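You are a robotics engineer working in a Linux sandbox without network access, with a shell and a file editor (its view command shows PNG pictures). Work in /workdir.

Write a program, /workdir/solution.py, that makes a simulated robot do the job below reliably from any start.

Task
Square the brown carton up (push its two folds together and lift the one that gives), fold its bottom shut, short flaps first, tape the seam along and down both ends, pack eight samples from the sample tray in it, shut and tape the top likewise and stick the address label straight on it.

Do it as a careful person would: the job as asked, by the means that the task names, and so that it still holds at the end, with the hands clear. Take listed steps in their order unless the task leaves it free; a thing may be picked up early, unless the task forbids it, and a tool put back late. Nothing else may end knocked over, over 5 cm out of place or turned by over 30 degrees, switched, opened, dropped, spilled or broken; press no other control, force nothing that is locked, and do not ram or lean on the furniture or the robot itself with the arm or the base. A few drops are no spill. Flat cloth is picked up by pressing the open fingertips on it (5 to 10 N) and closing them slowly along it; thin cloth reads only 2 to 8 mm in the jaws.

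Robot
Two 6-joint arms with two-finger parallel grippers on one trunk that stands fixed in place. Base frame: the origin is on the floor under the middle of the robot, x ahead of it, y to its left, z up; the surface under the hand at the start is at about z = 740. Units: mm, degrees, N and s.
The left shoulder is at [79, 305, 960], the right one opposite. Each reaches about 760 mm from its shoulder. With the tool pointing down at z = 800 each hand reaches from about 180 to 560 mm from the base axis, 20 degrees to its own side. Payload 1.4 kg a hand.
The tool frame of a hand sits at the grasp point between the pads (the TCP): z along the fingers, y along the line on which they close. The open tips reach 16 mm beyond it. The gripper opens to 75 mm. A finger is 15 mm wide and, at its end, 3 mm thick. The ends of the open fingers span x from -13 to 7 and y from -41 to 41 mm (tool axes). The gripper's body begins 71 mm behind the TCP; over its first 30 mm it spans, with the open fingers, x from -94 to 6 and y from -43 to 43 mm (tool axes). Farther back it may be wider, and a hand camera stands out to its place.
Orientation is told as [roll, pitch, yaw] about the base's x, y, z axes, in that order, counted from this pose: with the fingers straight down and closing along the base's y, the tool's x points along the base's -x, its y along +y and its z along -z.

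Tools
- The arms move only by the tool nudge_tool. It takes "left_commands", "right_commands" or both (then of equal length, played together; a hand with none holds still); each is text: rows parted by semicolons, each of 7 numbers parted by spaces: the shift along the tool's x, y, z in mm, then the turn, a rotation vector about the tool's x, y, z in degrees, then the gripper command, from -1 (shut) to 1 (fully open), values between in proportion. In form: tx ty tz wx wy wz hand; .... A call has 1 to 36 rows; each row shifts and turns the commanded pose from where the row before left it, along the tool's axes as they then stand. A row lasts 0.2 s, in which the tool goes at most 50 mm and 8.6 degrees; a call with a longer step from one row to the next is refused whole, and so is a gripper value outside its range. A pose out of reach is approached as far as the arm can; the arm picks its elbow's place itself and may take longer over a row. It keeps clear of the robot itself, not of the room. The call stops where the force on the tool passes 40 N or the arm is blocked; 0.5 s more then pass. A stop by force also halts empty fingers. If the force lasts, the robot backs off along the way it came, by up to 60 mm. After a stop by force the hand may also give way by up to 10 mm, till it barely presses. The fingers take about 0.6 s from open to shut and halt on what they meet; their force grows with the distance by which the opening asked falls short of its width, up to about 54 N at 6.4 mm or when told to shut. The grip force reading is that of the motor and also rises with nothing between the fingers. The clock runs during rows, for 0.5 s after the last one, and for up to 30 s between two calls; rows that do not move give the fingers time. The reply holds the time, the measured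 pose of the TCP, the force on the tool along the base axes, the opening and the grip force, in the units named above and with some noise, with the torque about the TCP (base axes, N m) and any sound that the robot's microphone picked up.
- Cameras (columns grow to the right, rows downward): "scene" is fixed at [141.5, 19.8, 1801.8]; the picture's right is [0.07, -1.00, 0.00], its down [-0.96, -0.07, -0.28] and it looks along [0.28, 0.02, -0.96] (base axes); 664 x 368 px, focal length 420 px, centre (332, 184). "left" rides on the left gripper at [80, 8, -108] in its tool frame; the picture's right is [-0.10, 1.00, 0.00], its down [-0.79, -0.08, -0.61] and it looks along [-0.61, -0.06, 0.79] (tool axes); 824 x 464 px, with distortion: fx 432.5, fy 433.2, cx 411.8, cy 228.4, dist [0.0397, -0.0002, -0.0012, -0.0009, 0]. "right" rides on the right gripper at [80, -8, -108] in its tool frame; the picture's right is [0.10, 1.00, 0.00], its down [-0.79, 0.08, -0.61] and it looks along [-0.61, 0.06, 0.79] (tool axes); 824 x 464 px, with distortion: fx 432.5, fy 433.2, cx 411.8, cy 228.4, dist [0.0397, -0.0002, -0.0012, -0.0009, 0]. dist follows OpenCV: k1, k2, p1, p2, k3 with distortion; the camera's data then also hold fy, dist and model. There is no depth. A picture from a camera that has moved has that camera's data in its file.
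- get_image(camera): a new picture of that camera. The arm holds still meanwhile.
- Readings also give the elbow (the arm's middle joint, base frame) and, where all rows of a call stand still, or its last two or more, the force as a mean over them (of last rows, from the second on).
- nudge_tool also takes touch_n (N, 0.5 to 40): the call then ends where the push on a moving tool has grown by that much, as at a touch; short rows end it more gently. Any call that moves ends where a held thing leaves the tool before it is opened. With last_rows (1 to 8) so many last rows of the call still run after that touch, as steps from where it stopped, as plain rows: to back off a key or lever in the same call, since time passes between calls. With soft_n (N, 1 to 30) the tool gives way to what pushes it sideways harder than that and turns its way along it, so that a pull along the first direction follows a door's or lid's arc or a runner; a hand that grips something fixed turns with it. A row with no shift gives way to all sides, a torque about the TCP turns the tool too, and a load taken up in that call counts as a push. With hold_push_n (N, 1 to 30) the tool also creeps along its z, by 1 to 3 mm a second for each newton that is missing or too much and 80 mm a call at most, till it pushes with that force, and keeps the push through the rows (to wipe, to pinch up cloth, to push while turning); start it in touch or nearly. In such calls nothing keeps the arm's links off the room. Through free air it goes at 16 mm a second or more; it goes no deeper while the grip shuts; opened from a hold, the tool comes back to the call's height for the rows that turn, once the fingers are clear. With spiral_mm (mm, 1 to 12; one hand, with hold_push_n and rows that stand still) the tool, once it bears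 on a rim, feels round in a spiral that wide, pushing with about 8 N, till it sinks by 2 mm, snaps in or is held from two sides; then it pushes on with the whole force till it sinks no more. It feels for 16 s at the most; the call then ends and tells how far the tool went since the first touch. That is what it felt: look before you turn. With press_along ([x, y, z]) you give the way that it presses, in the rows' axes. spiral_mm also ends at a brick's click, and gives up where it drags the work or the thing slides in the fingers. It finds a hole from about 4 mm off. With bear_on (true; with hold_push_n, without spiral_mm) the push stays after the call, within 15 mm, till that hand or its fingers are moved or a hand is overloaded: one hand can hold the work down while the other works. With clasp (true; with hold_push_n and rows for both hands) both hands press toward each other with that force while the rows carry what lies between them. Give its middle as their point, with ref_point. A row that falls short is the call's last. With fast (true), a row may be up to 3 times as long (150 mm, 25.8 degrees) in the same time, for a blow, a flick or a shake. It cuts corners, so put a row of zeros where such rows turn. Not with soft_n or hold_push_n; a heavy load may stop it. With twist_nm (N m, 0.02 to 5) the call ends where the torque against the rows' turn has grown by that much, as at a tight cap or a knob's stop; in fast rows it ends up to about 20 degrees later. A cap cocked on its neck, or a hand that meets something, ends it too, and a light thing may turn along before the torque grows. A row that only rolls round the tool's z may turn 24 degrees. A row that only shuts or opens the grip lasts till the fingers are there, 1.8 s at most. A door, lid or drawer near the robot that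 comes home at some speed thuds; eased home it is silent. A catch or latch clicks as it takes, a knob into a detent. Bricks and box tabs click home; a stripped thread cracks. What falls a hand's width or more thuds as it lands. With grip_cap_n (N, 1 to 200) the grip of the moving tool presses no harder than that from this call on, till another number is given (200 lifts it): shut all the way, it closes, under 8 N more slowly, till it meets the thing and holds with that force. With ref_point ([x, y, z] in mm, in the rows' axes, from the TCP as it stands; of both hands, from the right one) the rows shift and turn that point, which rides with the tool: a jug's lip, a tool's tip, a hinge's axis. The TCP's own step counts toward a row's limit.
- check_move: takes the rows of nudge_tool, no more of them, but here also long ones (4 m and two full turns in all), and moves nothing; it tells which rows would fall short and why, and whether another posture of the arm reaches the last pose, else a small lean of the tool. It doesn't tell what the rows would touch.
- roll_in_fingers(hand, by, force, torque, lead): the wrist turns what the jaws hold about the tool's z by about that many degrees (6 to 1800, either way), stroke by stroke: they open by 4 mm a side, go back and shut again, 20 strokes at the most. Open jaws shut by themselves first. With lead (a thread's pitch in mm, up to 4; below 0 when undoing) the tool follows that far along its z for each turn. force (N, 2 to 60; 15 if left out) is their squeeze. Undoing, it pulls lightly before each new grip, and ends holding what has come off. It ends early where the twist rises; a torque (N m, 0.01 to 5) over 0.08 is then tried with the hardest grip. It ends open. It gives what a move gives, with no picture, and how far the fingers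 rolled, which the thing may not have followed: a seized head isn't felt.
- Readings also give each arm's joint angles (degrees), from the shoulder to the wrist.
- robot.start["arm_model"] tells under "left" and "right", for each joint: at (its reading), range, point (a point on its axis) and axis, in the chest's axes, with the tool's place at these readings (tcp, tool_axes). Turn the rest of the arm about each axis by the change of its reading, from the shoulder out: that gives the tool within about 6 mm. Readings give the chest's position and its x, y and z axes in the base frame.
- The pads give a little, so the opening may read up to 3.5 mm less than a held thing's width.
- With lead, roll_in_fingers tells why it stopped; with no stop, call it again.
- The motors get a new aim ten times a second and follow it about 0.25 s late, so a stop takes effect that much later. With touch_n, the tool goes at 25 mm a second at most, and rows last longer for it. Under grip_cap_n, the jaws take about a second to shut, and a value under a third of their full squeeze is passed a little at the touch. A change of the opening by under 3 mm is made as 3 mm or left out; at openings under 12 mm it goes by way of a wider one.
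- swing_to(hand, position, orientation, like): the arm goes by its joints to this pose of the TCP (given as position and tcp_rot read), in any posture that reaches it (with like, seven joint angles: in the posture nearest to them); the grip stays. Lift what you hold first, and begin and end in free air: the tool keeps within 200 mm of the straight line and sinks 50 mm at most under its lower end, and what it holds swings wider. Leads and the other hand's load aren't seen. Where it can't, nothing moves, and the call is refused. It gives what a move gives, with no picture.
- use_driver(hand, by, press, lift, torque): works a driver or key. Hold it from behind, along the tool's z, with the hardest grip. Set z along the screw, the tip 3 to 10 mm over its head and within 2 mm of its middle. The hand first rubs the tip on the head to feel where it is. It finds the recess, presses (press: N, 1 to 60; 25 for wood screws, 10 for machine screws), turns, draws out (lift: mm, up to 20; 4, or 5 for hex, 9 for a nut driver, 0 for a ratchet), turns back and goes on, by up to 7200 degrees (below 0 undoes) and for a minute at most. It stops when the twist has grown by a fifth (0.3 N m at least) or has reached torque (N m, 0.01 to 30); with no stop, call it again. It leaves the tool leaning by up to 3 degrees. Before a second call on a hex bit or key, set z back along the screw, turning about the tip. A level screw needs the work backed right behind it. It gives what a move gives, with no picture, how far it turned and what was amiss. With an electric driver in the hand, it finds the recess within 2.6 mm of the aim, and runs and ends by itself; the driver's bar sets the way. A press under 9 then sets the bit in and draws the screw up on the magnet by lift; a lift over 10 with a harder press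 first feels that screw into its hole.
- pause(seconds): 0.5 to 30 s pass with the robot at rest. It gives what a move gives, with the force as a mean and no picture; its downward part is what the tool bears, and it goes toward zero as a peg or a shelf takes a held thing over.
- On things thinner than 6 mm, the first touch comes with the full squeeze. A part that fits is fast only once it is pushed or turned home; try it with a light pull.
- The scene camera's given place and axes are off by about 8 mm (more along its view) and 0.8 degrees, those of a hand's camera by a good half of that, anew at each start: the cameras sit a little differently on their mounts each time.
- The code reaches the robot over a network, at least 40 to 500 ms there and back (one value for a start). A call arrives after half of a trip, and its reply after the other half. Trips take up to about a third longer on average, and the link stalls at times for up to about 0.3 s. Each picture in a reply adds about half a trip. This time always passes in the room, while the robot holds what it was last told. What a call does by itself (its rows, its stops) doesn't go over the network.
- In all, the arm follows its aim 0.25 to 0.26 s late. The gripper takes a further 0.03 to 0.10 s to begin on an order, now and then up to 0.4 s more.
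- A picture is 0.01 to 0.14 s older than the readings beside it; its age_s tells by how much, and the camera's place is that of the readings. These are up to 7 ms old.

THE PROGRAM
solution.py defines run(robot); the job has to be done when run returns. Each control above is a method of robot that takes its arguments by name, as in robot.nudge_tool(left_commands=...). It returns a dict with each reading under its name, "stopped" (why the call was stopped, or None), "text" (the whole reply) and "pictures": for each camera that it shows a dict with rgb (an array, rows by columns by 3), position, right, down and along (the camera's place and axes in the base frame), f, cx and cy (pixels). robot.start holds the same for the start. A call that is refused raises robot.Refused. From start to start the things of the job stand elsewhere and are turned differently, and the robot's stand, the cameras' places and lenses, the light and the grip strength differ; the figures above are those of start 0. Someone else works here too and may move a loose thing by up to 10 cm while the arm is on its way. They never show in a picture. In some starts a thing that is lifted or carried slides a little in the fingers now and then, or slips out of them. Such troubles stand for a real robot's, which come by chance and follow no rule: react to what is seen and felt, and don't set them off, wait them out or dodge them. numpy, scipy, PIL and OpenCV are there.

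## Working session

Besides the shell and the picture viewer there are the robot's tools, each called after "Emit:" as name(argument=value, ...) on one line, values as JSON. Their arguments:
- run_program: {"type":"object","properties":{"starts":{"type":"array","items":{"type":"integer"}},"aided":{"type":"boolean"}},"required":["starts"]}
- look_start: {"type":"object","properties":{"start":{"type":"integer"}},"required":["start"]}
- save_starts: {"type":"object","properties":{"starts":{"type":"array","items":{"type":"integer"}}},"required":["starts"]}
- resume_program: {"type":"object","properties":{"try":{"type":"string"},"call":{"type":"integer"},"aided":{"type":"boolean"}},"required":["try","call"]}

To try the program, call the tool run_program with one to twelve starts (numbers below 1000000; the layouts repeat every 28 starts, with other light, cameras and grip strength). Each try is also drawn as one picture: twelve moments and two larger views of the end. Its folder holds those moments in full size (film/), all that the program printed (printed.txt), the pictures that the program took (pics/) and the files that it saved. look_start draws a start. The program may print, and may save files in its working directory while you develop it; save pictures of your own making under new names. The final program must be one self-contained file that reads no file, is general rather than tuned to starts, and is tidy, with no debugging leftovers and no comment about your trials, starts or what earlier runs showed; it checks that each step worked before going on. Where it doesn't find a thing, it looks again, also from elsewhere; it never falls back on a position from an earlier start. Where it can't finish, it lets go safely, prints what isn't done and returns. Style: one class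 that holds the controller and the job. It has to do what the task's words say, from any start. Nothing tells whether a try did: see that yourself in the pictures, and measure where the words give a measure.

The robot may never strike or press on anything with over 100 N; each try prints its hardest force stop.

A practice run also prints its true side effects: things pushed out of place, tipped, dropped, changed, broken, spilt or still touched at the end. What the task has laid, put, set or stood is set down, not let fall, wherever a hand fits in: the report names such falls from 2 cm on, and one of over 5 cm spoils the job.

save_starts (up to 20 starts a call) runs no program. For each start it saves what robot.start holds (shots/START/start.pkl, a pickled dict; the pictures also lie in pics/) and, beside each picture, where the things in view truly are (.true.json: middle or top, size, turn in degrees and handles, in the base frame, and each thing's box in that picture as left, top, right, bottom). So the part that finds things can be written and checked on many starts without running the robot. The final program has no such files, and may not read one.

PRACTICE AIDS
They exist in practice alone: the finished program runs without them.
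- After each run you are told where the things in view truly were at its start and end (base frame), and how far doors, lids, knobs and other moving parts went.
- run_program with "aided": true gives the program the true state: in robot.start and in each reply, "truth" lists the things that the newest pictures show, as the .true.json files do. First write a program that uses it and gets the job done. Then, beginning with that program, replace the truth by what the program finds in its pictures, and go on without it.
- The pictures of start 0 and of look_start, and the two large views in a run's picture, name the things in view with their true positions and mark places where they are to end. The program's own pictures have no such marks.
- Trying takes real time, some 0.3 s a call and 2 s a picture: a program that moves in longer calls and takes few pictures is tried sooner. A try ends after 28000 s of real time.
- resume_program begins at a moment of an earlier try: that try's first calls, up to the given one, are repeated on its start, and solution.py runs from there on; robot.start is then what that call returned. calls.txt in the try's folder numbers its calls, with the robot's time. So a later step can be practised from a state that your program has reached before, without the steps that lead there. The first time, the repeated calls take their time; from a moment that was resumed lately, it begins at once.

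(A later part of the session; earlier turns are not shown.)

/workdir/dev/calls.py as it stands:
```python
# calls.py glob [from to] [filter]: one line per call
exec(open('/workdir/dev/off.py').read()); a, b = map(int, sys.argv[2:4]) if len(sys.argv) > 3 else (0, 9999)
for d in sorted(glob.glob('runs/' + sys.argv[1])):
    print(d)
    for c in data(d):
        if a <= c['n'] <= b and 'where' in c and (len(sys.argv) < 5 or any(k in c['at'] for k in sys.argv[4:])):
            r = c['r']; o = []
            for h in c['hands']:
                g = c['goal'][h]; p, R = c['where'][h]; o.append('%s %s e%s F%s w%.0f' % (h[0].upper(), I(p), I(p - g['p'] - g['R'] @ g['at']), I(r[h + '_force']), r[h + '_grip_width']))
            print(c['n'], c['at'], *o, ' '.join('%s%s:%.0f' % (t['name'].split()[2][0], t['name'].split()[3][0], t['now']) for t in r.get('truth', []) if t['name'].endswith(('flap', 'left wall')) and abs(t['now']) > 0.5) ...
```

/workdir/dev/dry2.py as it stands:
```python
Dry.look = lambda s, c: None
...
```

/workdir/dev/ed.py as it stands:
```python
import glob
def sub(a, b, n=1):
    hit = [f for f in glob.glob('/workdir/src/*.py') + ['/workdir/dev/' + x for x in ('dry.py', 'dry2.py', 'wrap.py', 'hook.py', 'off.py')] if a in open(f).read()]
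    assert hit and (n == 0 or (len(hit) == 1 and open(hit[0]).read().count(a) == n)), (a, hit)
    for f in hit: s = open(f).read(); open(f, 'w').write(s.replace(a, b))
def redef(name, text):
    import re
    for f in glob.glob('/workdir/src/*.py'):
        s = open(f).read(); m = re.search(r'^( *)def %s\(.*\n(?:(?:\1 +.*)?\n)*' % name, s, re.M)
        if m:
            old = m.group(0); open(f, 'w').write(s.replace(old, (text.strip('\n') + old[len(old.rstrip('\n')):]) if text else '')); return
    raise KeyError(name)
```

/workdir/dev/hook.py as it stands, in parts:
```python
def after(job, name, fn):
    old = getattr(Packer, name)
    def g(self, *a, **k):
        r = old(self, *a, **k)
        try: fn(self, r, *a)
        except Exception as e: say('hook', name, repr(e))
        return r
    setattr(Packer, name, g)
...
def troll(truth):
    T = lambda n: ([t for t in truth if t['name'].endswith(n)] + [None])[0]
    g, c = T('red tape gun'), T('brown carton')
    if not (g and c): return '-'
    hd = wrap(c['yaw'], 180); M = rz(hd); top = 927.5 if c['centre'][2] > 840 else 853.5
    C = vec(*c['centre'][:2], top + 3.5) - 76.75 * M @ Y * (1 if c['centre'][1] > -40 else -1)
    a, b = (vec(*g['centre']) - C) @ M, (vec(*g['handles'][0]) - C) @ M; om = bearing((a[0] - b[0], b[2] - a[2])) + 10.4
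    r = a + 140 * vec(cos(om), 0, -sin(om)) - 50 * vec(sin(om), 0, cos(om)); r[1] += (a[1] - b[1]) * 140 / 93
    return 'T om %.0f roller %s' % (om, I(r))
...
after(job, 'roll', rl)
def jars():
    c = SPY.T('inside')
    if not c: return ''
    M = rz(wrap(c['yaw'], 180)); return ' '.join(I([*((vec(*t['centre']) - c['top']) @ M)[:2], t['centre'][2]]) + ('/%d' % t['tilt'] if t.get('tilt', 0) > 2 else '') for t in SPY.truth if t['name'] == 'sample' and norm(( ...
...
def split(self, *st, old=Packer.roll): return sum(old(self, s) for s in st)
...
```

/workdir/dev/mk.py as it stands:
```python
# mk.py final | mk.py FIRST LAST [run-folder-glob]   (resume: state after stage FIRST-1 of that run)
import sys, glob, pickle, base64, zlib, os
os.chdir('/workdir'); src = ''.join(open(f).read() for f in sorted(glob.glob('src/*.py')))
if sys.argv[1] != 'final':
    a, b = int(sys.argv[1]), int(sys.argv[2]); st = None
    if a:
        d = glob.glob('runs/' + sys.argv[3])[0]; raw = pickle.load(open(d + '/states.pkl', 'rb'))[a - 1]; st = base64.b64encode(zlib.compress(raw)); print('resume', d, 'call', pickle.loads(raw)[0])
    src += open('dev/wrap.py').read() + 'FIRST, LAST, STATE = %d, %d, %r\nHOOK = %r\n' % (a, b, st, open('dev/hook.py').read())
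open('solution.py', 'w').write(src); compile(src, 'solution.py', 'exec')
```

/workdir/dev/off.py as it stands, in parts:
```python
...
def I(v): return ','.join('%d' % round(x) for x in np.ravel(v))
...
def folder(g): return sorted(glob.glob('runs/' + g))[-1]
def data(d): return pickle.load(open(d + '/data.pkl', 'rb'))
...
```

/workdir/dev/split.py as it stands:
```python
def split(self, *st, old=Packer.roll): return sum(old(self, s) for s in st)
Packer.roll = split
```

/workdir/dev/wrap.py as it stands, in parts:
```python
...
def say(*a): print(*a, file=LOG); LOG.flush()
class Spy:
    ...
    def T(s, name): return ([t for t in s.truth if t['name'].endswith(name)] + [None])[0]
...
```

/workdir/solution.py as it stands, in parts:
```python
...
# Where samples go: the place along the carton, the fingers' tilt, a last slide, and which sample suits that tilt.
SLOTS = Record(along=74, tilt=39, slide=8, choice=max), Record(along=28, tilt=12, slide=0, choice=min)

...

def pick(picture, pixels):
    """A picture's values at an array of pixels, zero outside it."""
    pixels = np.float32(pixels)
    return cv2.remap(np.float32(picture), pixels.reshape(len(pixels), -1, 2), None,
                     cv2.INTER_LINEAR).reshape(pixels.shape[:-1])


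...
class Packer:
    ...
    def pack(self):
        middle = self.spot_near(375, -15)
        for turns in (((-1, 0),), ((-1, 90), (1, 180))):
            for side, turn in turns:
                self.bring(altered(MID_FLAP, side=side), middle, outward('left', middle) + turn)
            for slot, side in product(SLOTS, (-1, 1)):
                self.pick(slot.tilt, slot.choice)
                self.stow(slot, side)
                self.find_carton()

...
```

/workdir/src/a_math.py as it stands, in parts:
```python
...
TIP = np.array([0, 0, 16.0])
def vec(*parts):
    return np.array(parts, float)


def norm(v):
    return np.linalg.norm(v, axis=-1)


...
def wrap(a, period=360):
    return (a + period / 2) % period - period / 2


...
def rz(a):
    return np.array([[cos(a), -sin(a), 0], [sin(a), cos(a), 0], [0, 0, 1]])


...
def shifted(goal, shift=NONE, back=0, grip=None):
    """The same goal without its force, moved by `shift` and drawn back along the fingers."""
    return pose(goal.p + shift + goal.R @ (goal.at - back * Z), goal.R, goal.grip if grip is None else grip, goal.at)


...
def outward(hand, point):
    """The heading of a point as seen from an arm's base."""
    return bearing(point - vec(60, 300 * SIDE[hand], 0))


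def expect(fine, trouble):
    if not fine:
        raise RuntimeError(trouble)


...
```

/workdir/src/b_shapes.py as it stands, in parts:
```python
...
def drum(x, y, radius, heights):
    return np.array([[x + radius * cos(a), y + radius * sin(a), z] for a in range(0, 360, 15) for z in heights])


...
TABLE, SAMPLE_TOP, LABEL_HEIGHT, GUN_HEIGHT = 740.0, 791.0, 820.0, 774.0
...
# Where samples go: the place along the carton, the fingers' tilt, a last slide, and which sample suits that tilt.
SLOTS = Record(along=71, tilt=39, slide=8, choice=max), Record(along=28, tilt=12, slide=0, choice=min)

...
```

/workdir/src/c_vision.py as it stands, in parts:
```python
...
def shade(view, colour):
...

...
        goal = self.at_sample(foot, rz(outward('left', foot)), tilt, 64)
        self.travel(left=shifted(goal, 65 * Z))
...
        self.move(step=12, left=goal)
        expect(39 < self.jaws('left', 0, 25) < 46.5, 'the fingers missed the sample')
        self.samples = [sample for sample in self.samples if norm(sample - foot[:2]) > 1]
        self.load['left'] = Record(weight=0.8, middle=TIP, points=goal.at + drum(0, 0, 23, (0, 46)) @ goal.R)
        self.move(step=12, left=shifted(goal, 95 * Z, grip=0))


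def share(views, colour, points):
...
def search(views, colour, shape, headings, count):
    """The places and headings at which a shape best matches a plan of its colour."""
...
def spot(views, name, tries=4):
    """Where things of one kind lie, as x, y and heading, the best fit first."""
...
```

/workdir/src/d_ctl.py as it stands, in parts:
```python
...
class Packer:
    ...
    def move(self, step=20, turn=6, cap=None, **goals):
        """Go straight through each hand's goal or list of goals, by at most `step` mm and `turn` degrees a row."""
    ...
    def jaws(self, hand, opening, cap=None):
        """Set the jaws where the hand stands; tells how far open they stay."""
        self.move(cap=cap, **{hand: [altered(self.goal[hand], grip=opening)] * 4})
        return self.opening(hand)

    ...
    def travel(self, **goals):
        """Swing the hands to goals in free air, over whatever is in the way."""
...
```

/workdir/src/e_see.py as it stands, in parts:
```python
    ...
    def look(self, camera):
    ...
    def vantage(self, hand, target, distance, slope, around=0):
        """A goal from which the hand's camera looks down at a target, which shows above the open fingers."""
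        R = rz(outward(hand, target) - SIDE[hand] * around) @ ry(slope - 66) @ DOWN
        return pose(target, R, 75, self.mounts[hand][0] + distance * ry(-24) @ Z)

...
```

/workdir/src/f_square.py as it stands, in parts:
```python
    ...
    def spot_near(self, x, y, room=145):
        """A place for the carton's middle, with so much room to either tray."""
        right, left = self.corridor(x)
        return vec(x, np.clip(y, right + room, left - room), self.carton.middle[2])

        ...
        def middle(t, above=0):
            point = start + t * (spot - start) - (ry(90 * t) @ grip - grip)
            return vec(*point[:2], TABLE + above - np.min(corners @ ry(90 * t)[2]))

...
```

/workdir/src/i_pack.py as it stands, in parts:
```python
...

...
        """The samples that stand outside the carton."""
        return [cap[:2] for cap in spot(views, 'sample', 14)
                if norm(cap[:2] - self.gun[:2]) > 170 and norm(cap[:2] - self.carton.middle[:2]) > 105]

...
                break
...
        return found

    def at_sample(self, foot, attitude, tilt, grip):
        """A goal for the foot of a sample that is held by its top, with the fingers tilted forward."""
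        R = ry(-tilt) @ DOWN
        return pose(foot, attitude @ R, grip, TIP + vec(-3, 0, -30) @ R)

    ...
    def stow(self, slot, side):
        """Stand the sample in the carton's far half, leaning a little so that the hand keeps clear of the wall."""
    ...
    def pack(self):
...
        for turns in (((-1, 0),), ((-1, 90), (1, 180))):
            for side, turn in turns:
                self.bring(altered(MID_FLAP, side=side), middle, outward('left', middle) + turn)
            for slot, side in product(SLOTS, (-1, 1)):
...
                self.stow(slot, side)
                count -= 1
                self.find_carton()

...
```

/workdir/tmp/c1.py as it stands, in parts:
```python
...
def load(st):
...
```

View /workdir/start0/pics/000_scene.png

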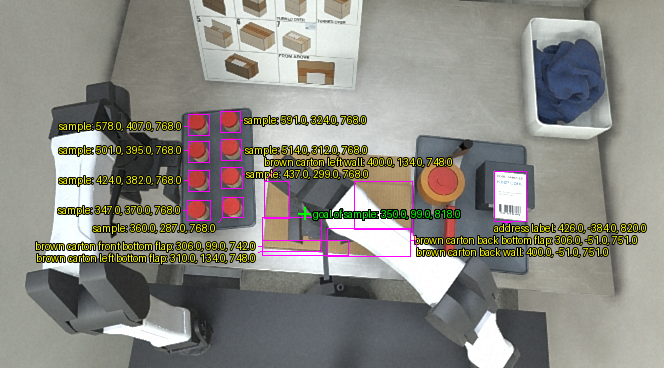

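```bash
cd /workdir; cat > tmp/e.py <<'EOF'
exec(open('/workdir/dev/ed.py').read())
redef('find_samples', '''
    def samples_in(self, *views):
        """The samples that stand outside the carton."""
        return [cap[:2] for cap in spot(views, 'sample', 14)
                if norm(cap[:2] - self.gun[:2]) > 170 and norm(cap[:2] - self.carton.middle[:2]) > 105]

    def find_samples(self, count):
        """Look at the tray, from several sides if need be, till so many samples are found."""
        tray, found = vec(*self.trays['left'].mean(0), SAMPLE_TOP), []
        for slope, around in ((72, 0), (60, 35), (60, -35), (85, 0)):
            self.travel(left=self.vantage('left', tray, 350, slope, around))
            found += [sample for sample in self.samples_in(self.look('left'))
                      if all(norm(sample - other) > 35 for other in found)]
            if len(found) >= count:
                break
        expect(found, 'I find no more samples')
        return found
''')
redef('pick', '''
    def pick(self, tilt, choice, count):
        """Lift the nearest or the farthest (`choice` is min or max) of so many samples."""
        foot = vec(*choice(self.find_samples(count), key=lambda sample: norm(sample - (60, 300))), SAMPLE_TOP - 46)
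        goal = self.at_sample(foot, rz(outward('left', foot)), tilt, 64)
        self.travel(left=shifted(goal, 65 * Z))
        if not any(norm(sample - foot[:2]) < 6 for sample in self.samples_in(self.look('left'))):
            return self.pick(tilt, choice, count)
        self.move(step=12, left=goal)
        expect(39 < self.jaws('left', 0, 25) < 46.5, 'the fingers missed the sample')
        self.samples = [sample for sample in self.samples if norm(sample - foot[:2]) > 1]
        self.load['left'] = Record(weight=0.8, middle=TIP, points=goal.at + drum(0, 0, 23, (0, 46)) @ goal.R)
        self.move(step=12, left=shifted(goal, 95 * Z, grip=0))
''')
sub('''        middle = self.spot_near(375, -15)
''', '''        middle, count = self.spot_near(375, -15), 8
''')
sub('''                self.pick(slot.tilt, slot.choice)
                self.stow(slot, side)
''', '''                self.pick(slot.tilt, slot.choice, count)
                self.stow(slot, side)
                count -= 1
''')
sub('along=74, tilt=39, slide=8', 'along=71, tilt=39, slide=8')
sub('Dry.find_samples = lambda s, v: s.samples', 'Dry.samples_in = lambda s, *v: s.samples')
EOF
python tmp/e.py; python - <<'EOF'
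import pickle
D = pickle.load(open('/workdir/runs/079_start22/data.pkl','rb'))
for c in D[::-1]:
    if c['r'].get('truth') and c['cam']=='scene':
        for t in c['r']['truth']: print({k:v for k,v in t.items() if k not in ('box','boxes')})
        break
EOF
```

```text
{'name': 'brown carton', 'centre': [350.0, -78.0, 797.0], 'size': [220.0, 111.0, 4.0], 'yaw': 134.0, 'tilt': 90, 'foot_top_z': [742.0, 853.0]}
{'name': 'sample', 'centre': [438.0, -106.0, 770.0], 'size': [45.0, 45.0, 46.0], 'yaw': -141.0, 'tilt': 0, 'foot_top_z': [747.0, 793.0]}
{'name': 'sample', 'centre': [482.0, -64.0, 770.0], 'size': [45.0, 45.0, 46.0], 'yaw': -161.0, 'tilt': 0, 'foot_top_z': [747.0, 793.0]}
{'name': 'sample', 'centre': [315.0, 339.0, 768.0], 'size': [45.0, 45.0, 46.0], 'yaw': -117.0, 'tilt': 0, 'foot_top_z': [745.0, 791.0]}
{'name': 'address label', 'centre': [385.0, -514.0, 820.0], 'size': [76.0, 114.0, 0.0], 'yaw': -90.0, 'tilt': 0, 'foot_top_z': [819.0, 821.0]}
{'name': 'sample', 'centre': [294.0, 258.0, 768.0], 'size': [45.0, 45.0, 46.0], 'yaw': -110.0, 'tilt': 0, 'foot_top_z': [745.0, 791.0]}
{'name': 'brown carton right top flap', 'centre': [327.0, 56.0, 887.0], 'handles': [[326.0, 57.0, 917.0]], 'moves': 'turns', 'axis': [0.72, 0.7, 0.0], 'pivot': [327.0, 55.0, 849.0], 'now': -1.4, 'shut_open': [90.0, 0.0]}
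{'name': 'brown carton front top flap', 'centre': [351.0, -77.0, 891.0], 'handles': [[351.0, -77.0, 921.0]], 'moves': 'turns', 'axis': [-0.7, 0.71, 0.0], 'pivot': [350.0, -78.0, 853.0], 'now': 1.1, 'shut_open': [90.0, 0.0]}
{'name': 'brown carton right wall', 'centre': [327.0, 56.0, 797.0], 'moves': 'turns', 'axis': [0.0, 0.0, -1.0], 'pivot': [275.0, 2.0, 797.0], 'now': 90.2, 'shut_open': [90.0, 0.0]}
{'name': 'brown carton back top flap', 'centre': [460.0, 29.0, 891.0], 'handles': [[460.0, 28.0, 921.0]], 'moves': 'turns', 'axis': [0.7, -0.71, 0.0], 'pivot': [461.0, 29.0, 853.0], 'now': 1.2, 'shut_open': [90.0, 0.0]}
{'name': 'brown carton left top flap', 'centre': [484.0, -105.0, 887.0], 'handles': [[485.0, -105.0, 917.0]], 'moves': 'turns', 'axis': [-0.72, -0.7, 0.0], 'pivot': [484.0, -104.0, 849.0], 'now': -1.4, 'shut_open': [90.0, 0.0]}
{'name': 'brown carton back wall', 'centre': [461.0, 29.0, 797.0], 'moves': 'turns', 'axis': [0.0, 0.0, -1.0], 'pivot': [382.0, 106.0, 797.0], 'now': 89.8, 'shut_open': [90.0, 0.0]}
{'name': 'brown carton left wall', 'centre': [484.0, -104.0, 797.0], 'moves': 'turns', 'axis': [0.0, 0.0, -1.0], 'pivot': [536.0, -51.0, 797.0], 'now': 90.2, 'shut_open': [90.0, 0.0]}
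{'name': 'brown carton front bottom flap', 'centre': [378.0, -51.0, 742.0], 'handles': [[424.0, -56.0, 742.0]], 'moves': 'turns', 'axis': [0.7, -0.71, 0.0], 'pivot': [350.0, -78.0, 742.0], 'now': 90.1, 'shut_open': [90.0, 0.0]}
{'name': 'sample tray', 'centre': [417.0, 268.0, 746.0], 'size': [190.0, 330.0, 12.0], 'yaw': -105.0, 'tilt': 0, 'foot_top_z': [740.0, 752.0]}
{'name': 'brown carton back bottom flap', 'centre': [433.0, 2.0, 742.0], 'handles': [[387.0, 7.0, 742.0]], 'moves': 'turns', 'axis': [-0.7, 0.71, 0.0], 'pivot': [461.0, 29.0, 742.0], 'now': 90.1, 'shut_open': [90.0, 0.0]}
```

```bash
cd /workdir; python - <<'EOF'
s=open('dev/hook0.py').read()
i=s.index('def jars():')
s=s[:i]+'''def tmid():
    c = SPY.T('brown carton')
    return c and (vec(*c['centre']) - 76.75 * rz(c['yaw']) @ Y * (1 if c['centre'][2] < 840 else -1), rz(wrap(c['yaw'], 180)), c['yaw'])
globals()['tmid'] = tmid
def jars():
    if not tmid(): return ''
    C, M, _ = tmid(); return ' '.join(I([*((vec(*t['centre']) - C) @ M)[:2], t['centre'][2]]) + ('/%d' % t['tilt'] if t.get('tilt', 0) > 2 else '') for t in SPY.truth if t['name'] == 'sample' and norm((vec(*t['centre']) - C)[:2]) < 125)
globals()['jars'] = jars
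after(job, 'find_carton', lambda j, r, *a: jars() and say('   jars', jars()))
def lb(j, r, *a):
    t = SPY.T('address label')
    if t and tmid() and t['centre'][2] > 830: C, M, yaw = tmid(); say('   label', I((vec(*t['centre']) - C) @ M), 'yaw', wrap(t['yaw'] - yaw + 90, 180), t.get('tilt'), t.get('foot_top_z'))
after(job, 'find_carton', lb); after(job, 'press', lb)
'''
s=s.replace("C = vec(*c['centre'][:2], top + 3.5) - 76.75 * M @ Y * (1 if c['centre'][1] > -40 else -1)","C = vec(*c['centre'][:2], top + 3.5) - 76.75 * rz(c['yaw']) @ Y * (1 if c['centre'][2] < 840 else -1)")
open('dev/hook0.py','w').write(s)
EOF
cat dev/hook0.py dev/split.py > dev/hook.py; python dev/dry.py 7 7 22 0 25; python dev/mk.py 7 12 077_start22
```

```text
resume runs/077_start22 call 214Traceback (most recent call last):
  File "/workdir/dev/dry.py", line 64, in <module>
    for k, (name, step) in enumerate(job.steps()[:int(sys.argv[2]) + 1]): job.on = k >= int(sys.argv[1]); globals()['STAGE'] = k; step()
                                                                                                                                  ~~~~^^
  File "<string>", line 1087, in pack
TypeError: Packer.pick() takes 3 positional arguments but 4 were given
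```

```bash
cd /workdir; grep -n "def pick" -A4 src/*.py | cut -c1-170
```

```text
src/c_vision.py:65:    def pick(self, tilt, choice, count):
src/c_vision.py-66-        """Lift the nearest or the farthest (`choice` is min or max) of so many samples."""
src/c_vision.py-67-        foot = vec(*choice(self.find_samples(count), key=lambda sample: norm(sample - (60, 300))), SAMPLE_TOP - 46)
src/c_vision.py-68-        goal = self.at_sample(foot, rz(outward('left', foot)), tilt, 64)
src/c_vision.py-69-        self.travel(left=shifted(goal, 65 * Z))
--
src/i_pack.py:26:    def pick(self, tilt, choice):
src/i_pack.py-27-        """Lift the nearest or the farthest sample (`choice` is min or max)."""
src/i_pack.py-28-        def distance(sample):
src/i_pack.py-29-            return norm(sample - (60, 300))
src/i_pack.py-30-        self.travel(left=self.vantage('left', vec(*np.mean(self.samples, axis=0), SAMPLE_TOP), 330, 72))
```

```bash
cd /workdir; git init -q 2>/dev/null; python - <<'EOF'
import re
v=open('src/c_vision.py').read()
m=re.search(r'^    def pick\(self.*\n(?:        .*\n)+', v, re.M); meth=m.group(0)
v=v.replace(meth,'''def pick(picture, pixels):
    """A picture's values at an array of pixels, zero outside it."""
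    pixels = np.float32(pixels)
    return cv2.remap(np.float32(picture), pixels.reshape(len(pixels), -1, 2), None,
                     cv2.INTER_LINEAR).reshape(pixels.shape[:-1])
''')
open('src/c_vision.py','w').write(v)
p=open('src/i_pack.py').read()
m=re.search(r'^    def pick\(self.*\n(?:        .*\n)+', p, re.M)
p=p.replace(m.group(0),meth.replace('def pick','def take_sample')).replace('self.pick(','self.take_sample(')
open('src/i_pack.py','w').write(p)
d=open('dev/dry.py').read().replace("'pick'","'take_sample'"); open('dev/dry.py','w').write(d)
EOF
sed -n 60,76p src/c_vision.py; python dev/dry.py 7 7 22 0 25; python dev/mk.py 7 12 077_start22; mkdir -p bak; cp -r src bak/src_080
```

```text
        view.shades[colour] = {'red': red, 'card': np.minimum(r - 1.55 * b - 3, -red), 'white': g - 150,
                               'tape': np.minimum(r - 2.5 * b - 3, -red), 'tray': np.minimum(1.1 * b - r, 140 - g)}[colour]
    return view.shades[colour]


def pick(picture, pixels):
    """A picture's values at an array of pixels, zero outside it."""
    pixels = np.float32(pixels)
    return cv2.remap(np.float32(picture), pixels.reshape(len(pixels), -1, 2), None,
                     cv2.INTER_LINEAR).reshape(pixels.shape[:-1])


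def share(views, colour, points):
    """For each point, the share of the views of it that show this colour there."""
    seen, hits = 1e-6, 0
    for view in views:
        pixels = project(view, points)
t 754.6000000000006
7 pack:1076/take_sample:1049 l body 22:2
7 pack:1076/take_sample:1050 l body 22:2
resume runs/077_start22 call 214
```

Emit:
resume_program(try="077_start22", call=214, aided=true)

```text
start 22: the program ran to its end; ended at 1231 s after 284 calls; force stops 0; side effects: fs gun is still touched; fs carton left is still touched; picture: runs/080_start22/film.png
truly, at the start (base frame, mm): brown carton middle [409.0, 0.0, 742.0], turned -80.0 degrees; sample middle [466.0, 299.0, 768.0], turned -114.0 degrees; brown carton inside top [360.0, -8.0, 818.0], turned -80.0 degrees; sample middle [294.0, 258.0, 768.0], turned -110.0 degrees; sample middle [391.0, 319.0, 768.0], turned -103.0 degrees; sample middle [315.0, 339.0, 768.0], turned -117.0 degrees; sample middle [369.0, 238.0, 768.0], turned -96.0 degrees; sample middle [520.0, 198.0, 768.0], turned -93.0 degrees; sample middle [444.0, 218.0, 768.0], turned -107.0 degrees; sample middle [541.0, 279.0, 768.0], turned -100.0 degrees; address label middle [385.0, -514.0, 820.0], turned -90.0 degrees; brown carton front bottom flap middle [316.0, -16.0, 742.0], turned to 0.0 degrees (shut 90.0, open 0.0); brown carton left bottom flap middle [314.0, 19.0, 748.0], turned to 0.0 degrees (shut 90.0, open 0.0); sample tray middle [417.0, 268.0, 746.0], turned -105.0 degrees; brown carton back bottom flap middle [342.0, -164.0, 751.0], turned to 0.0 degrees (shut 90.0, open 0.0); brown carton left wall middle [403.0, 35.0, 748.0], turned to 2.0 degrees (shut 90.0, open 0.0)
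truly, at the end (base frame, mm): brown carton middle [268.0, -2.0, 797.0], turned 16.0 degrees; sample middle [307.0, -39.0, 769.0], turned -111.0 degrees; address label middle [385.0, -514.0, 820.0], turned -90.0 degrees; red tape gun middle [315.0, -66.0, 995.0], turned 24.0 degrees; brown carton right wall middle [397.0, -45.0, 797.0], turned to 90.1 degrees (shut 90.0, open 0.0); brown carton right top flap middle [360.0, -55.0, 849.0], turned to 90.0 degrees (shut 90.0, open 0.0); brown carton front top flap middle [279.0, -39.0, 853.0], turned to 90.1 degrees (shut 90.0, open 0.0); brown carton back top flap middle [299.0, -113.0, 853.0], turned to 90.3 degrees (shut 90.0, open 0.0); brown carton left top flap middle [218.0, -96.0, 849.0], turned to 90.0 degrees (shut 90.0, open 0.0); brown carton front bottom flap middle [278.0, -39.0, 742.0], turned to 90.0 degrees (shut 90.0, open 0.0); brown carton left wall middle [181.0, -106.0, 797.0], turned to 90.1 degrees (shut 90.0, open 0.0); sample tray middle [418.0, 268.0, 746.0], turned -105.0 degrees; carton leaflet middle [762.0, 283.0, 873.0], turned -80.0 degrees
truly, parts that move: brown carton front bottom flap turns from 90 (shut) to 0 (open) degrees: 0 at the start, 0 to 90.2 on the way, 90 at the end; brown carton left bottom flap turns from 90 (shut) to 0 (open) degrees: 0 at the start, 0 to 89.9 on the way, 89.7 at the end; brown carton back bottom flap turns from 90 (shut) to 0 (open) degrees: 0 at the start, 0 to 90.2 on the way, 90 at the end; brown carton left wall turns from 90 (shut) to 0 (open) degrees: 2 at the start, 2 to 90.2 on the way, 90.1 at the end; brown carton front top flap turns from 90 (shut) to 0 (open) degrees: 1.4 at the start, -17.8 to 90.3 on the way, 90.1 at the end; brown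 carton left top flap turns from 90 (shut) to 0 (open) degrees: 1.2 at the start, -4.1 to 135.6 on the way, 90 at the end; brown carton back top flap turns from 90 (shut) to 0 (open) degrees: 1.4 at the start, 0.7 to 90.3 on the way, 90.3 at the end; brown carton back wall turns from 90 (shut) to 0 (open) degrees: 89.8 at the start, 89.8 to 89.9 on the way, 89.9 at the end
FAIL #495 RuntimeError('the tape does not part at the blade') [('tape', 1011)]
```

```bash
cd /workdir; cat runs/080_start22/log.txt | cut -c1-230
```

```text
== 7 pack #214 t535
#225 carton 378,-14,798 hd -44.0 cor 90.1 3,1,3,-1 ok 0.83/1 | T ('445,48,797', -43.0) lt:1 bt:1 lw:90 ft:1 rt:0
#245 carton 380,-19,798 hd -44.2 cor 90.1 5,0,0,1 ok 1.00/23 | T ('447,42,797', -43.0) lt:1 bt:1 lw:90 ft:1 rt:-0
   jars 79,-31,770
#265 carton 384,-25,798 hd -43.5 cor 90.1 4,0,0,1 ok 1.00/21 | T ('450,38,797', -43.0) lt:1 bt:1 ft:1 lw:90 rt:-1
   jars 80,-31,770 78,29,770
#285 carton 385,-26,798 hd -44.6 cor 90.1 4,-1,-1,2 ok 1.00/22 | T ('453,36,797', -44.0) lt:1 bt:1 lw:90 ft:1 rt:-2
   jars 80,-31,770 79,29,770 27,-33,769/9
#305 carton 386,-27,798 hd -44.4 cor 90.1 4,-1,-1,2 ok 1.00/23 | T ('453,35,797', -44.0) lt:1 bt:1 lw:90 ft:1 rt:-2
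   jars 80,-31,770 79,31,770 28,-33,769/9 30,30,770/10
#316 carton 377,-11,798 hd 44.9 cor 90.1 3,-1,5,1 ok 0.87/1 | T ('337,47,797', 44.0) lt:1 ft:1 lw:90 bt:1 rt:-2 lb:90
   jars 81,-31,770 80,30,770 27,-33,769/9
#327 carton 383,-16,798 hd 134.4 cor 90.1 2,0,2,2 ok 0.90/1 | T ('342,-63,797', 135.0) rt:-2 ft:1 bt:1 lt:1 lw:90 fb:90
   jars -30,-30,769/10
#347 carton 385,-21,798 hd 133.9 cor 90.1 0,0,4,-1 ok 1.00/12 | T ('344,-68,797', 135.0) rt:-2 ft:1 bt:1 lt:-2 lw:90 fb:90
   jars -30,-29,769/10 81,-32,770
#363 carton 388,-25,798 hd 134.3 cor 90.1 0,0,4,-1 ok 1.00/6 | T ('347,-72,797', 135.0) rt:-2 ft:1 bt:1 lt:-2 lw:90 fb:90
   jars -29,-29,769/10 82,-31,770 83,29,770
#379 carton 393,-31,798 hd 133.7 cor 90.1 -1,0,5,-1 ok 1.00/8 | T ('352,-77,797', 135.0) rt:-1 ft:1 bt:1 lt:-2 lw:90 fb:90
   jars -25,-29,769/8 88,-32,770 83,28,770 43,-29,770
#395 carton 398,-35,798 hd 133.8 cor 90.1 -1,0,4,-2 ok 1.00/6 | T ('357,-81,797', 135.0) rt:-1 ft:1 bt:1 lt:-3 lw:90 fb:90 bb:90
   jars -25,-29,769/8 88,-33,770 88,30,770 42,-36,770
== 8 short #395 t931
#406 carton 415,-13,798 hd 91.7 cor 90.1 3,-2,5,1 ok 0.90/1 | T ('351,-10,797', 93.0) rt:-1 lt:-3 ft:1 lw:90 bt:1 rb:90 lb:90
   jars -79,-29,770 -25,-29,769/8 88,-32,770 89,31,770 43,-35,770 23,17,767/91
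#414 carton 414,-13,798 hd 92.2 cor 90.1 3,85,-1,85 ok 0.88/1 | T ('351,-10,797', 93.0) ft:1 rt:80 lt:82 lw:90 bt:1 lb:90 fb:90
   jars -79,-29,770 89,31,770 43,-35,770 23,17,767/91
== 9 long #414 t996
#434 carton 485,-39,798 hd 59.5 cor 90.1 41,84,-7,85 ok 0.88/1 | T ('434,6,797', 60.0) ft:-7 lt:86 lw:90 rt:86 bt:40 lb:90 fb:90
   jars 81,-32,770 81,29,770 25,29,769/8 -22,-18,767/91
#446 carton 488,-40,798 hd 60.3 cor 90.1 41,84,43,84 ok 0.91/1 | T ('436,3,797', 61.0) ft:41 lt:86 lw:90 rt:86 bt:40 lb:90 fb:90 rb:90
   jars 82,-32,770 24,-35,769/8
#457 carton 414,-41,798 hd 16.5 cor 90.1 41,84,43,83 ok 0.91/1 | T ('405,37,797', 17.0) ft:41 lt:86 bt:40 lw:90 rt:86 fb:90 bb:90
   jars -20,-15,767/92
== 10 tape #457 t1144
#467 roll 150,30,64 rips 0 lag -2,1,5 F -2,1,-5  T om 64 roller 145,8,31 c 405,37,17 q 45,60,13,84 lt:90 lw:90 bt:90 ft:90 rt:90 bb:90 fb:90
#468 roll 142,-50,74 rips 0 lag -2,4,1 F 5,-3,-5  T om 73 roller 136,5,-51 c 405,37,17 q 44,56,13,89 lt:90 lw:90 bt:90 ft:90 rt:90 bb:90 fb:90
#469 roll 126,-54,77 rips 0 lag 6,3,3 F 6,-1,-5  T om 75 roller 125,7,-54 c 405,37,17 q 43,60,13,87 lt:90 lw:90 bt:90 ft:90 rt:90 bb:90 fb:90
#470 roll 126,-54,77,-7 rips 1 lag -1,5,2 F 11,-1,-4  T om 75 roller 125,6,-54 c 405,37,17 q 44,60,13,88 lt:90 lw:90 bt:90 ft:90 rt:90 bb:90 fb:90
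#471 roll 125,-40,76,-7,-1 rips 1 lag 0,6,3 F 9,-2,-4  T om 73 roller 126,9,-38 c 405,37,17 q 43,62,12,86 lt:90 lw:90 bt:90 ft:90 rt:90 bb:90 fb:90
#472 roll 125,-25,72,-7,-1 rips 0 lag -3,7,6 F 11,-2,-3  T om 71 roller 125,11,-22 c 405,37,17 q 50,60,12,85 lt:90 lw:90 bt:90 ft:90 rt:90 bb:90 fb:90
#473 roll 125,-8,68,-6,-1 rips 1 lag -4,8,6 F 1,2,-4  T om 67 roller 124,10,-3 c 405,37,17 q 56,56,11,84 lt:90 lw:90 bt:90 ft:90 rt:90 bb:90 fb:90
#474 roll 124,0,66,-5 rips 0 lag -11,13,6 F 6,-1,-1  T om 67 roller 119,16,5 c 405,37,17 q 62,51,10,86 lt:90 lw:90 bt:90 ft:90 rt:90 bb:90 fb:90
#475 roll 119,9,63,-4,4 rips 1 lag -10,8,-1 F 6,0,-1  T om 63 roller 116,10,6 c 405,37,17 q 70,47,12,84 lt:90 lw:90 bt:90 ft:90 rt:90 bb:90 fb:90
#476 roll 110,12,60,-2,9 rips 0 lag 0,-1,-6 F 2,1,2  T om 58 roller 117,4,6 c 405,37,17 q 79,39,14,83 lt:90 lw:90 bt:90 ft:90 rt:90 bb:90 fb:90
#477 roll 80,12,60,-3,10 rips 0 lag 20,-11,-10 F 10,0,2  T om 51 roller 116,-5,6 c 405,37,17 q 89,35,16,79 lt:90 lw:90 bt:90 ft:90 rt:90 bb:90 fb:90
#480 roll 20,12,58,-3,10 rips 0 lag -1,-6,-10 F 6,0,2  T om 54 roller 117,-5,4 c 326,16,17 q 109,30,15,80 ft:90 bt:90 rt:90 lt:90 fb:90 lw:90 bb:90
#481 roll -40,12,52,-3,10 rips 0 lag -3,-7,-11 F 6,0,4  T om 49 roller 116,-6,4 c 268,-1,17 q 130,23,14,77 ft:90 bt:90 rt:90 lt:90 fb:90 lw:90 bb:90
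#482 roll -95,12,48,-3,10 rips 1 lag -17,6,-5 F 2,1,6  T om 48 roller 48,10,11 c 268,-2,16 q 144,27,10,73 ft:90 rt:90 lt:90 bt:90 fb:90 lw:90 bb:90
#485 roll -108,12,44,-2,5 rips 1 lag -10,6,-1 F 2,-1,2  T om 45 roller 34,9,11 c 268,-2,16 q 149,28,9,67 rt:90 ft:90 lt:90 bt:90 fb:90 bb:90 lw:90
#486 roll -135,14,42,-1 rips 0 lag -7,3,-2 F 2,-1,-3  T om 43 roller 8,7,12 c 268,-2,16 q 152,36,9,59 rt:90 ft:90 lt:90 bt:90 fb:90 bb:90 lw:90
#487 roll -135,-5,40 rips 0 lag 7,7,17 F 0,0,0  T om 36 roller 20,9,10 c 268,-2,16 q 158,26,6,57 rt:90 lt:90 ft:90 bt:90 fb:90 lw:90 bb:90
#488 roll -125,-5,38,5 rips 0 lag 23,-5,19 F 4,-1,-5  T om 31 roller 47,-1,11 c 268,-2,16 q 159,16,9,59 rt:90 lt:90 ft:90 bt:90 lw:90 fb:90 bb:90
#489 roll -125,-52,38,7,1 rips 2 lag 49,6,62 F -2,0,3  T om 18 roller 74,9,10 c 268,-2,16 q 162,2,3,42 rt:90 lt:90 bt:90 ft:90 lw:90 fb:90 bb:90
#490 roll -125,-52,44,6,1 rips 0 lag 53,8,62 F 0,0,2  T om 23 roller 80,12,11 c 268,-2,16 q 160,-2,6,56 rt:90 lt:90 bt:90 ft:90 lw:90 fb:90 bb:90
#491 roll -125,-52,48,6,1 rips 0 lag 57,9,62 F -1,-1,5  T om 26 roller 85,12,10 c 268,-2,16 q 157,1,6,58 rt:90 lt:90 bt:90 ft:90 lw:90 fb:90 bb:90
#492 roll -125,-52,52,6,1 rips 0 lag 63,10,62 F -3,1,4  T om 29 roller 90,14,11 c 268,-2,16 q 153,4,6,61 rt:90 lt:90 bt:90 ft:90 fb:90 lw:90 bb:90
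#493 roll -125,-52,56,6,1 rips 1 lag 67,11,63 F -2,0,5  T om 33 roller 95,14,11 c 268,-2,16 q 149,9,6,61 rt:90 lt:90 bt:90 ft:90 fb:90 lw:90 bb:90
#494 roll -125,-52,60,6,1 rips 0 lag 73,13,63 F -2,-1,5  T om 35 roller 102,13,11 c 268,-2,16 q 145,11,6,63 rt:90 lt:90 bt:90 ft:90 fb:90 lw:90 bb:90
#495 roll -125,-52,64,6,1 rips 0 lag 78,16,63 F -1,0,7  T om 38 roller 106,18,12 c 268,-2,16 q 141,14,6,64 rt:90 ft:90 bt:90 lt:90 fb:90 bb:90 lw:90
FAIL #495 RuntimeError('the tape does not part at the blade') [('tape', 1011)]
```

View /workdir/runs/080_start22/film.png

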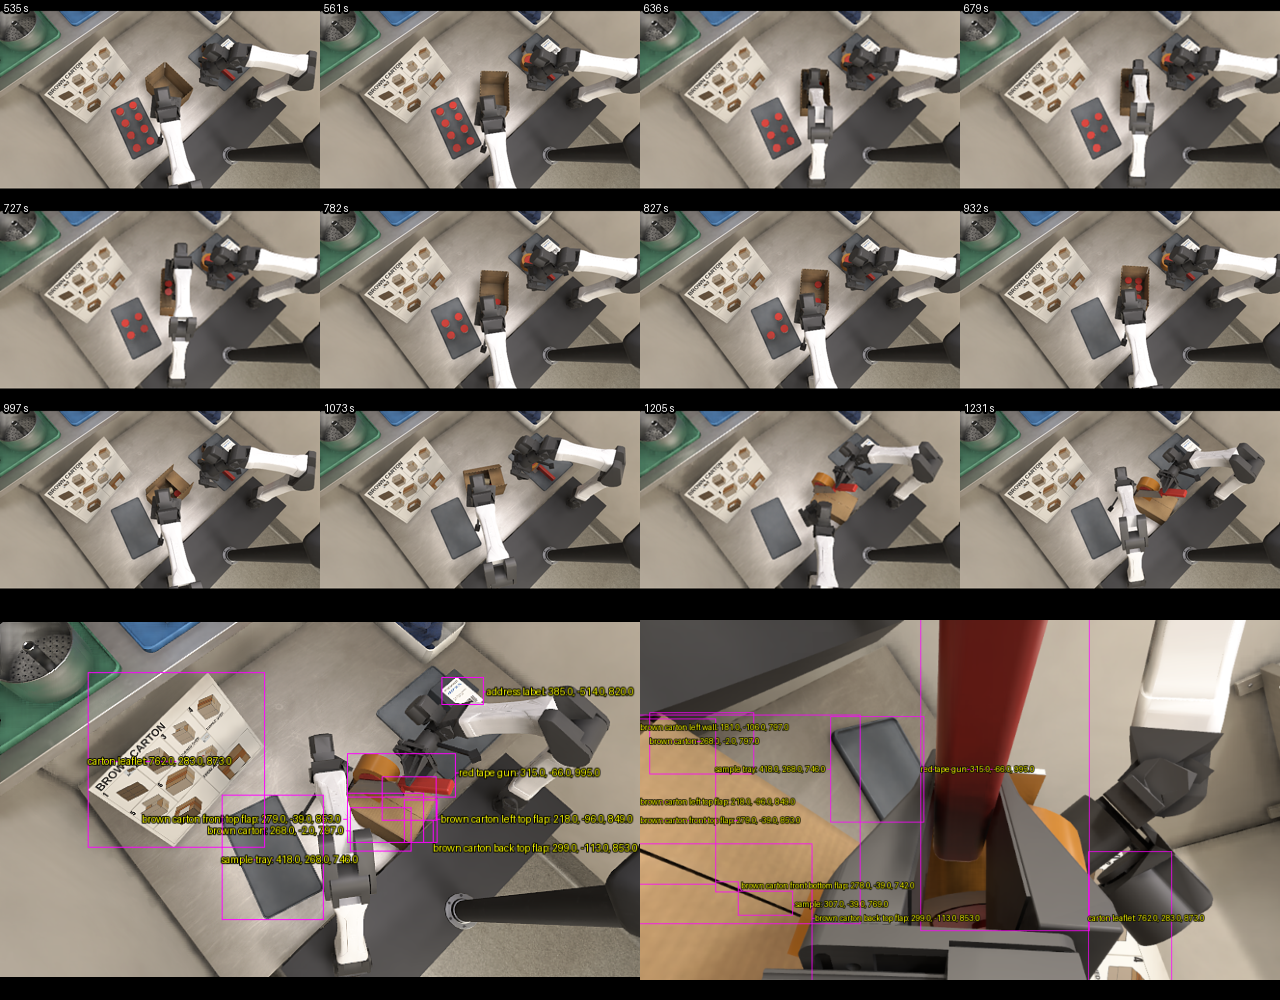

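```bash
cd /workdir
python dev/calls.py '080*' 326 396 take_sample stow | cut -c1-140
```

```text
runs/080_start22
330 take_sample:1046 L 453,293,839 e-3,-1,-1 F1,0,-1 w65 ft:1 lt:1 bt:1 rt:-2 lw:90 
334 take_sample:1046 L 483,242,840 e-3,-1,0 F0,0,-1 w63 ft:1 bt:1 lt:1 rt:-2 bb:90 
336 take_sample:1049 L 482,242,747 e-1,-2,2 F0,1,1 w63 ft:1 bt:1 lt:1 bb:90 rt:-2 
337 take_sample:1050 L 483,242,747 e-1,-1,2 F0,0,2 w44 ft:1 bt:1 lt:1 bb:90 rt:-2 
338 take_sample:1053 L 481,242,839 e-2,-2,-1 F-1,0,-2 w44 ft:1 bt:1 lt:1 rt:-2 bb:90 
339 stow:1062 L 422,-83,986 e1,-1,3 F1,-1,0 w44 lt:1 ft:1 bt:1 lw:90 rt:-2 lb:90 fb:90 
340 stow:1063 L 411,-92,760 e1,-3,5 F1,1,0 w44 lw:90 lb:90 fb:90 bb:90 ft:1 bt:1 
341 stow:1064 L 417,-97,756 e2,-2,5 F-2,2,1 w44 lw:90 lb:90 fb:90 lt:-4 bb:90 ft:1 bt:1 
342 stow:1067 L 418,-97,754 e2,-2,4 F0,1,1 w53 lw:90 lb:90 fb:90 lt:-3 bb:90 ft:1 bt:1 
343 stow:1068 L 418,-84,923 e1,-3,-1 F-2,1,-1 w53 lt:-2 ft:1 bt:1 lw:90 rt:-2 lb:90 fb:90 bb:90 
350 take_sample:1046 L 432,211,840 e-2,-2,0 F2,0,0 w66 ft:1 bt:1 rt:-2 rb:90 lt:-2 
352 take_sample:1049 L 430,211,747 e-1,-3,2 F-1,0,2 w66 ft:1 bt:1 rt:-2 lt:-2 fb:90 lb:90 
353 take_sample:1050 L 430,212,746 e-1,-2,1 F0,0,-1 w44 ft:1 bt:1 rt:-2 lt:-2 fb:90 lb:90 
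354 take_sample:1053 L 430,212,839 e-1,-2,-1 F0,1,-2 w44 ft:1 bt:1 rt:-2 lt:-2 lw:90 fb:90 
355 stow:1062 L 450,-64,986 e0,-3,3 F0,-1,1 w44 lt:-2 bt:1 ft:1 lw:90 rt:-2 lb:90 fb:90 
356 stow:1063 L 459,-52,759 e2,-3,4 F0,1,1 w44 lw:90 lb:90 lt:-2 fb:90 bt:1 ft:1 rt:-2 
357 stow:1064 L 465,-59,755 e2,-4,5 F-4,2,1 w44 lw:90 lb:90 lt:-4 fb:90 bt:1 ft:1 rt:-2 
358 stow:1067 L 464,-59,754 e1,-3,3 F0,0,1 w53 lw:90 lb:90 lt:-3 fb:90 bt:1 ft:1 rt:-2 
359 stow:1068 L 450,-59,920 e0,-2,-3 F1,0,-2 w53 lt:-2 bt:1 ft:1 lw:90 rt:-2 lb:90 fb:90 
366 take_sample:1046 L 358,230,840 e-1,-3,0 F2,0,0 w65 ft:1 rt:-2 bt:1 rb:90 lt:-2 
368 take_sample:1049 L 356,230,746 e1,-4,1 F0,0,1 w65 ft:1 rt:-2 rb:90 lt:-2 bt:1 fb:90 
369 take_sample:1050 L 356,231,745 e0,-4,0 F0,0,2 w44 ft:1 rt:-2 rb:90 lt:-2 bt:1 fb:90 
370 take_sample:1053 L 355,231,839 e-1,-4,-1 F-1,0,-1 w44 ft:1 rt:-2 bt:1 lt:-2 rb:90 lw:90 
371 stow:1062 L 393,-59,988 e1,-3,5 F0,0,0 w44 ft:1 lt:-2 bt:1 rt:-2 lw:90 lb:90 fb:90 
372 stow:1063 L 388,-70,757 e3,-2,3 F-2,2,0 w44 fb:90 lb:90 lw:90 ft:1 rb:90 lt:-2 bt:1 
373 stow:1064 L 387,-70,754 e3,-2,3 F1,0,0 w44 fb:90 lb:90 lw:90 ft:1 rb:90 lt:-2 bt:1 
374 stow:1067 L 387,-70,753 e3,-3,2 F-2,4,0 w53 fb:90 lb:90 lw:90 ft:1 rb:90 lt:-2 bt:1 
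375 stow:1068 L 390,-62,921 e-2,-1,-3 F4,-4,2 w53 ft:1 lt:-2 bt:1 rt:-1 lw:90 fb:90 lb:90 
382 take_sample:1046 L 376,311,840 e-4,-4,0 F2,-1,0 w65 ft:1 lt:-2 rt:-1 bt:1 lw:90 fb:90 
384 take_sample:1049 L 376,311,747 e-1,-5,2 F0,0,0 w65 ft:1 lt:-2 rt:-1 bt:1 lw:90 fb:90 
385 take_sample:1050 L 376,312,746 e-2,-4,1 F0,0,2 w44 ft:1 lt:-2 rt:-1 bt:1 lw:90 fb:90 
386 take_sample:1053 L 375,311,839 e-2,-4,-1 F0,0,-2 w44 ft:1 lt:-2 rt:-1 bt:1 lw:90 fb:90 
387 stow:1062 L 421,-41,987 e-2,-5,4 F-3,2,-3 w44 bt:1 ft:1 lt:-2 rt:-1 lw:90 lb:90 fb:90 
388 stow:1063 L 432,-30,759 e-4,-2,4 F0,0,-1 w44 lb:90 fb:90 lw:90 bt:1 lt:-3 ft:1 rt:-1 
389 stow:1064 L 432,-31,754 e-3,-3,4 F-2,2,0 w44 lb:90 fb:90 lw:90 bt:1 lt:-3 ft:1 rt:-1 
390 stow:1067 L 436,-34,754 e1,-5,4 F0,0,0 w54 lb:90 fb:90 lw:90 bt:1 lt:-3 ft:1 rt:-1 
391 stow:1068 L 429,-39,924 e0,-3,0 F4,-4,1 w54 bt:1 ft:1 lt:-3 rt:-1 lw:90 lb:90 fb:90 
```

```bash
cd /workdir; cat > dev/jars.py <<'EOF'
exec(open('/workdir/dev/off.py').read()); a, b = map(int, sys.argv[2:4]); last = None
for c in data(folder(sys.argv[1])):
    T = c['r'].get('truth') or []; k = ([t for t in T if t['name'] == 'brown carton'] + [None])[0]; fresh = bool(k); k = last = k or last
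    if a <= c['n'] <= b and k and 'where' in c:
        C = vec(*k['centre']) - 76.75 * rz(k['yaw']) @ Y; M = rz(wrap(k['yaw'], 180))
        print(c['n'], c['at'], I(C[:2]) + '' if fresh else '(old)', *[I([*((vec(*t['centre']) - C) @ M)[:2], t['centre'][2]]) + '/%d' % t['tilt'] for t in T if t['name'] == 'sample' and norm((vec(*t['centre']) - C)[:2]) < 125], *[l[6:] for l in c['r']['text'].split('\n') if l.startswith('heard')])
EOF
python dev/jars.py '080*' 274 305; python dev/jars.py '080*' 368 396; ls runs/080_start22/pics/*.png | sed 's/.*\///' | tr '\n' ' '
```

```text
274 take_sample:1049 398,-18 80,-31,770/0 78,29,770/0
275 take_sample:1050 398,-18 80,-31,770/0 78,29,770/0
276 take_sample:1053 398,-18 80,-31,770/0 78,29,770/0
277 stow:1062 398,-18 80,-31,770/0 78,29,770/0 30,-23,978/12
278 stow:1063 401,-18 81,-31,770/0 79,29,770/0 31,-32,780/6
279 stow:1064 401,-18 81,-31,770/0 79,29,770/0 30,-32,775/6
280 stow:1067 400,-19 80,-31,770/0 79,29,770/0 27,-33,769/9
281 stow:1068 400,-19 80,-31,770/0 79,29,770/0 27,-33,769/9
282 find_carton:725 400,-19 80,-31,770/0 79,29,770/0 27,-33,769/9
286 find_samples:1029 400,-19 80,-31,770/0 79,29,770/0 27,-33,769/9
288 find_samples:1029 400,-19 80,-31,770/0 79,29,770/0 27,-33,769/9
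290 find_samples:1029 400,-19 80,-31,770/0 79,29,770/0 27,-33,769/9
292 take_sample:1046 400,-19 80,-31,770/0 79,29,770/0 27,-33,769/9
294 take_sample:1049 400,-19 80,-31,770/0 79,29,770/0 27,-33,769/9
295 take_sample:1050 400,-19 80,-31,770/0 79,29,770/0 27,-33,769/9
296 take_sample:1053 400,-19 80,-31,770/0 79,29,770/0 27,-33,769/9
297 stow:1062 400,-19 80,-31,770/0 79,29,770/0 27,-33,769/9 29,16,979/13
298 stow:1063 399,-19 82,-31,770/0 80,30,770/0 28,-33,769/9 35,27,781/8
299 stow:1064 399,-19 82,-31,770/0 80,30,770/0 28,-33,769/9 35,27,776/8
300 stow:1067 400,-20 80,-31,770/0 79,31,770/0 28,-33,769/9 30,30,770/10
301 stow:1068 400,-20 80,-31,770/0 79,31,770/0 28,-33,769/9 30,30,770/10
302 find_carton:725 400,-20 80,-31,770/0 79,31,770/0 28,-33,769/9 30,30,770/10
368 take_sample:1049 401,-18 -29,-29,769/10 82,-31,770/0 83,29,770/0
369 take_sample:1050 401,-18 -29,-29,769/10 82,-31,770/0 83,29,770/0
370 take_sample:1053 401,-18 -29,-29,769/10 82,-31,770/0 83,29,770/0
371 stow:1062 401,-18 -29,-29,769/10 82,-31,770/0 83,29,770/0 30,-22,979/12
372 stow:1063 406,-23 -25,-29,769/8 88,-31,770/0 83,29,770/0 37,-29,782/31
373 stow:1064 406,-23 -25,-29,769/8 88,-31,770/0 83,29,770/0 37,-29,778/31
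374 stow:1067 406,-23 -25,-29,769/8 88,-31,770/0 83,29,770/0 43,-29,770/0
375 stow:1068 406,-23 -25,-29,769/8 88,-32,770/0 83,28,770/0 43,-29,770/0
376 find_carton:725 406,-23 -25,-29,769/8 88,-32,770/0 83,28,770/0 43,-29,770/0
380 find_samples:1029 406,-23 -25,-29,769/8 88,-32,770/0 83,28,770/0 43,-29,770/0
382 take_sample:1046 406,-23 -23,34,769/7 -25,-29,769/8 88,-32,770/0 83,28,770/0 43,-29,770/0
384 take_sample:1049 406,-23 -25,-29,769/8 88,-32,770/0 83,28,770/0 43,-29,770/0
385 take_sample:1050 406,-23 -25,-29,769/8 88,-32,770/0 83,28,770/0 43,-29,770/0
386 take_sample:1053 406,-23 -25,-29,769/8 88,-32,770/0 83,28,770/0 43,-29,770/0
387 stow:1062 406,-23 -25,-29,769/8 88,-32,770/0 83,28,770/0 43,-29,770/0 33,12,978/15
388 stow:1063 411,-27 -25,-29,769/8 87,-32,770/0 88,30,770/0 42,-30,770/0 39,20,785/43
389 stow:1064 411,-27 -25,-29,769/8 87,-32,770/0 88,30,770/0 43,-29,770/0 40,21,781/43
390 stow:1067 411,-27 -25,-29,769/8 88,-33,770/0 88,30,770/0 42,-36,770/0 22,16,767/92
391 stow:1068 411,-27 -25,-29,769/8 88,-33,770/0 88,30,770/0 42,-36,770/0 22,14,767/93
392 find_carton:725 411,-27 -25,-29,769/8 88,-33,770/0 88,30,770/0 42,-36,770/0 22,14,767/93
396 park:858 411,-27 -25,-29,769/8 88,-33,770/0 88,30,770/0 42,-36,770/0
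253_scene.png 262_left.png 263_right.png 264_scene.png 266_left.png 268_left.png 270_left.png 272_left.png 283_left.png 284_right.png 285_scene.png 287_left.png 289_left.png 291_left.png 293_left.png 304_left.png 305_right.png 306_scene.png 308_left.png 310_left.png 312_left.png 314_left.png 325_left.png 326_right.png 327_scene.png 329_left.png 331_left.png 333_left.png 335_left.png 346_left.png 347_right.png 348_scene.png 357_left.png 358_right.png 359_scene.png 368_left.png 369_right.png 370_scene.png 372_left.png 374_left.png 376_left.png 378_left.png 389_left.png 390_right.png 391_scene.png 393_left.png 395_left.png 405_left.png 406_right.png 407_scene.png 409_left.png 411_left.png 421_left.png 422_right.png 423_scene.png 425_left.png 427_left.png 437_left.png 438_right.png 439_scene.png 448_left.png 449_right.png 450_scene.png 456_left.png 457_right.png 458_scene.png 477_left.png 478_right.png 479_scene.png 489_left.png 490_right.png 491_scene.png 500_left.png 501_right.png 502_scene.png 542_scene.png 543_left.png 544_right.png 
```

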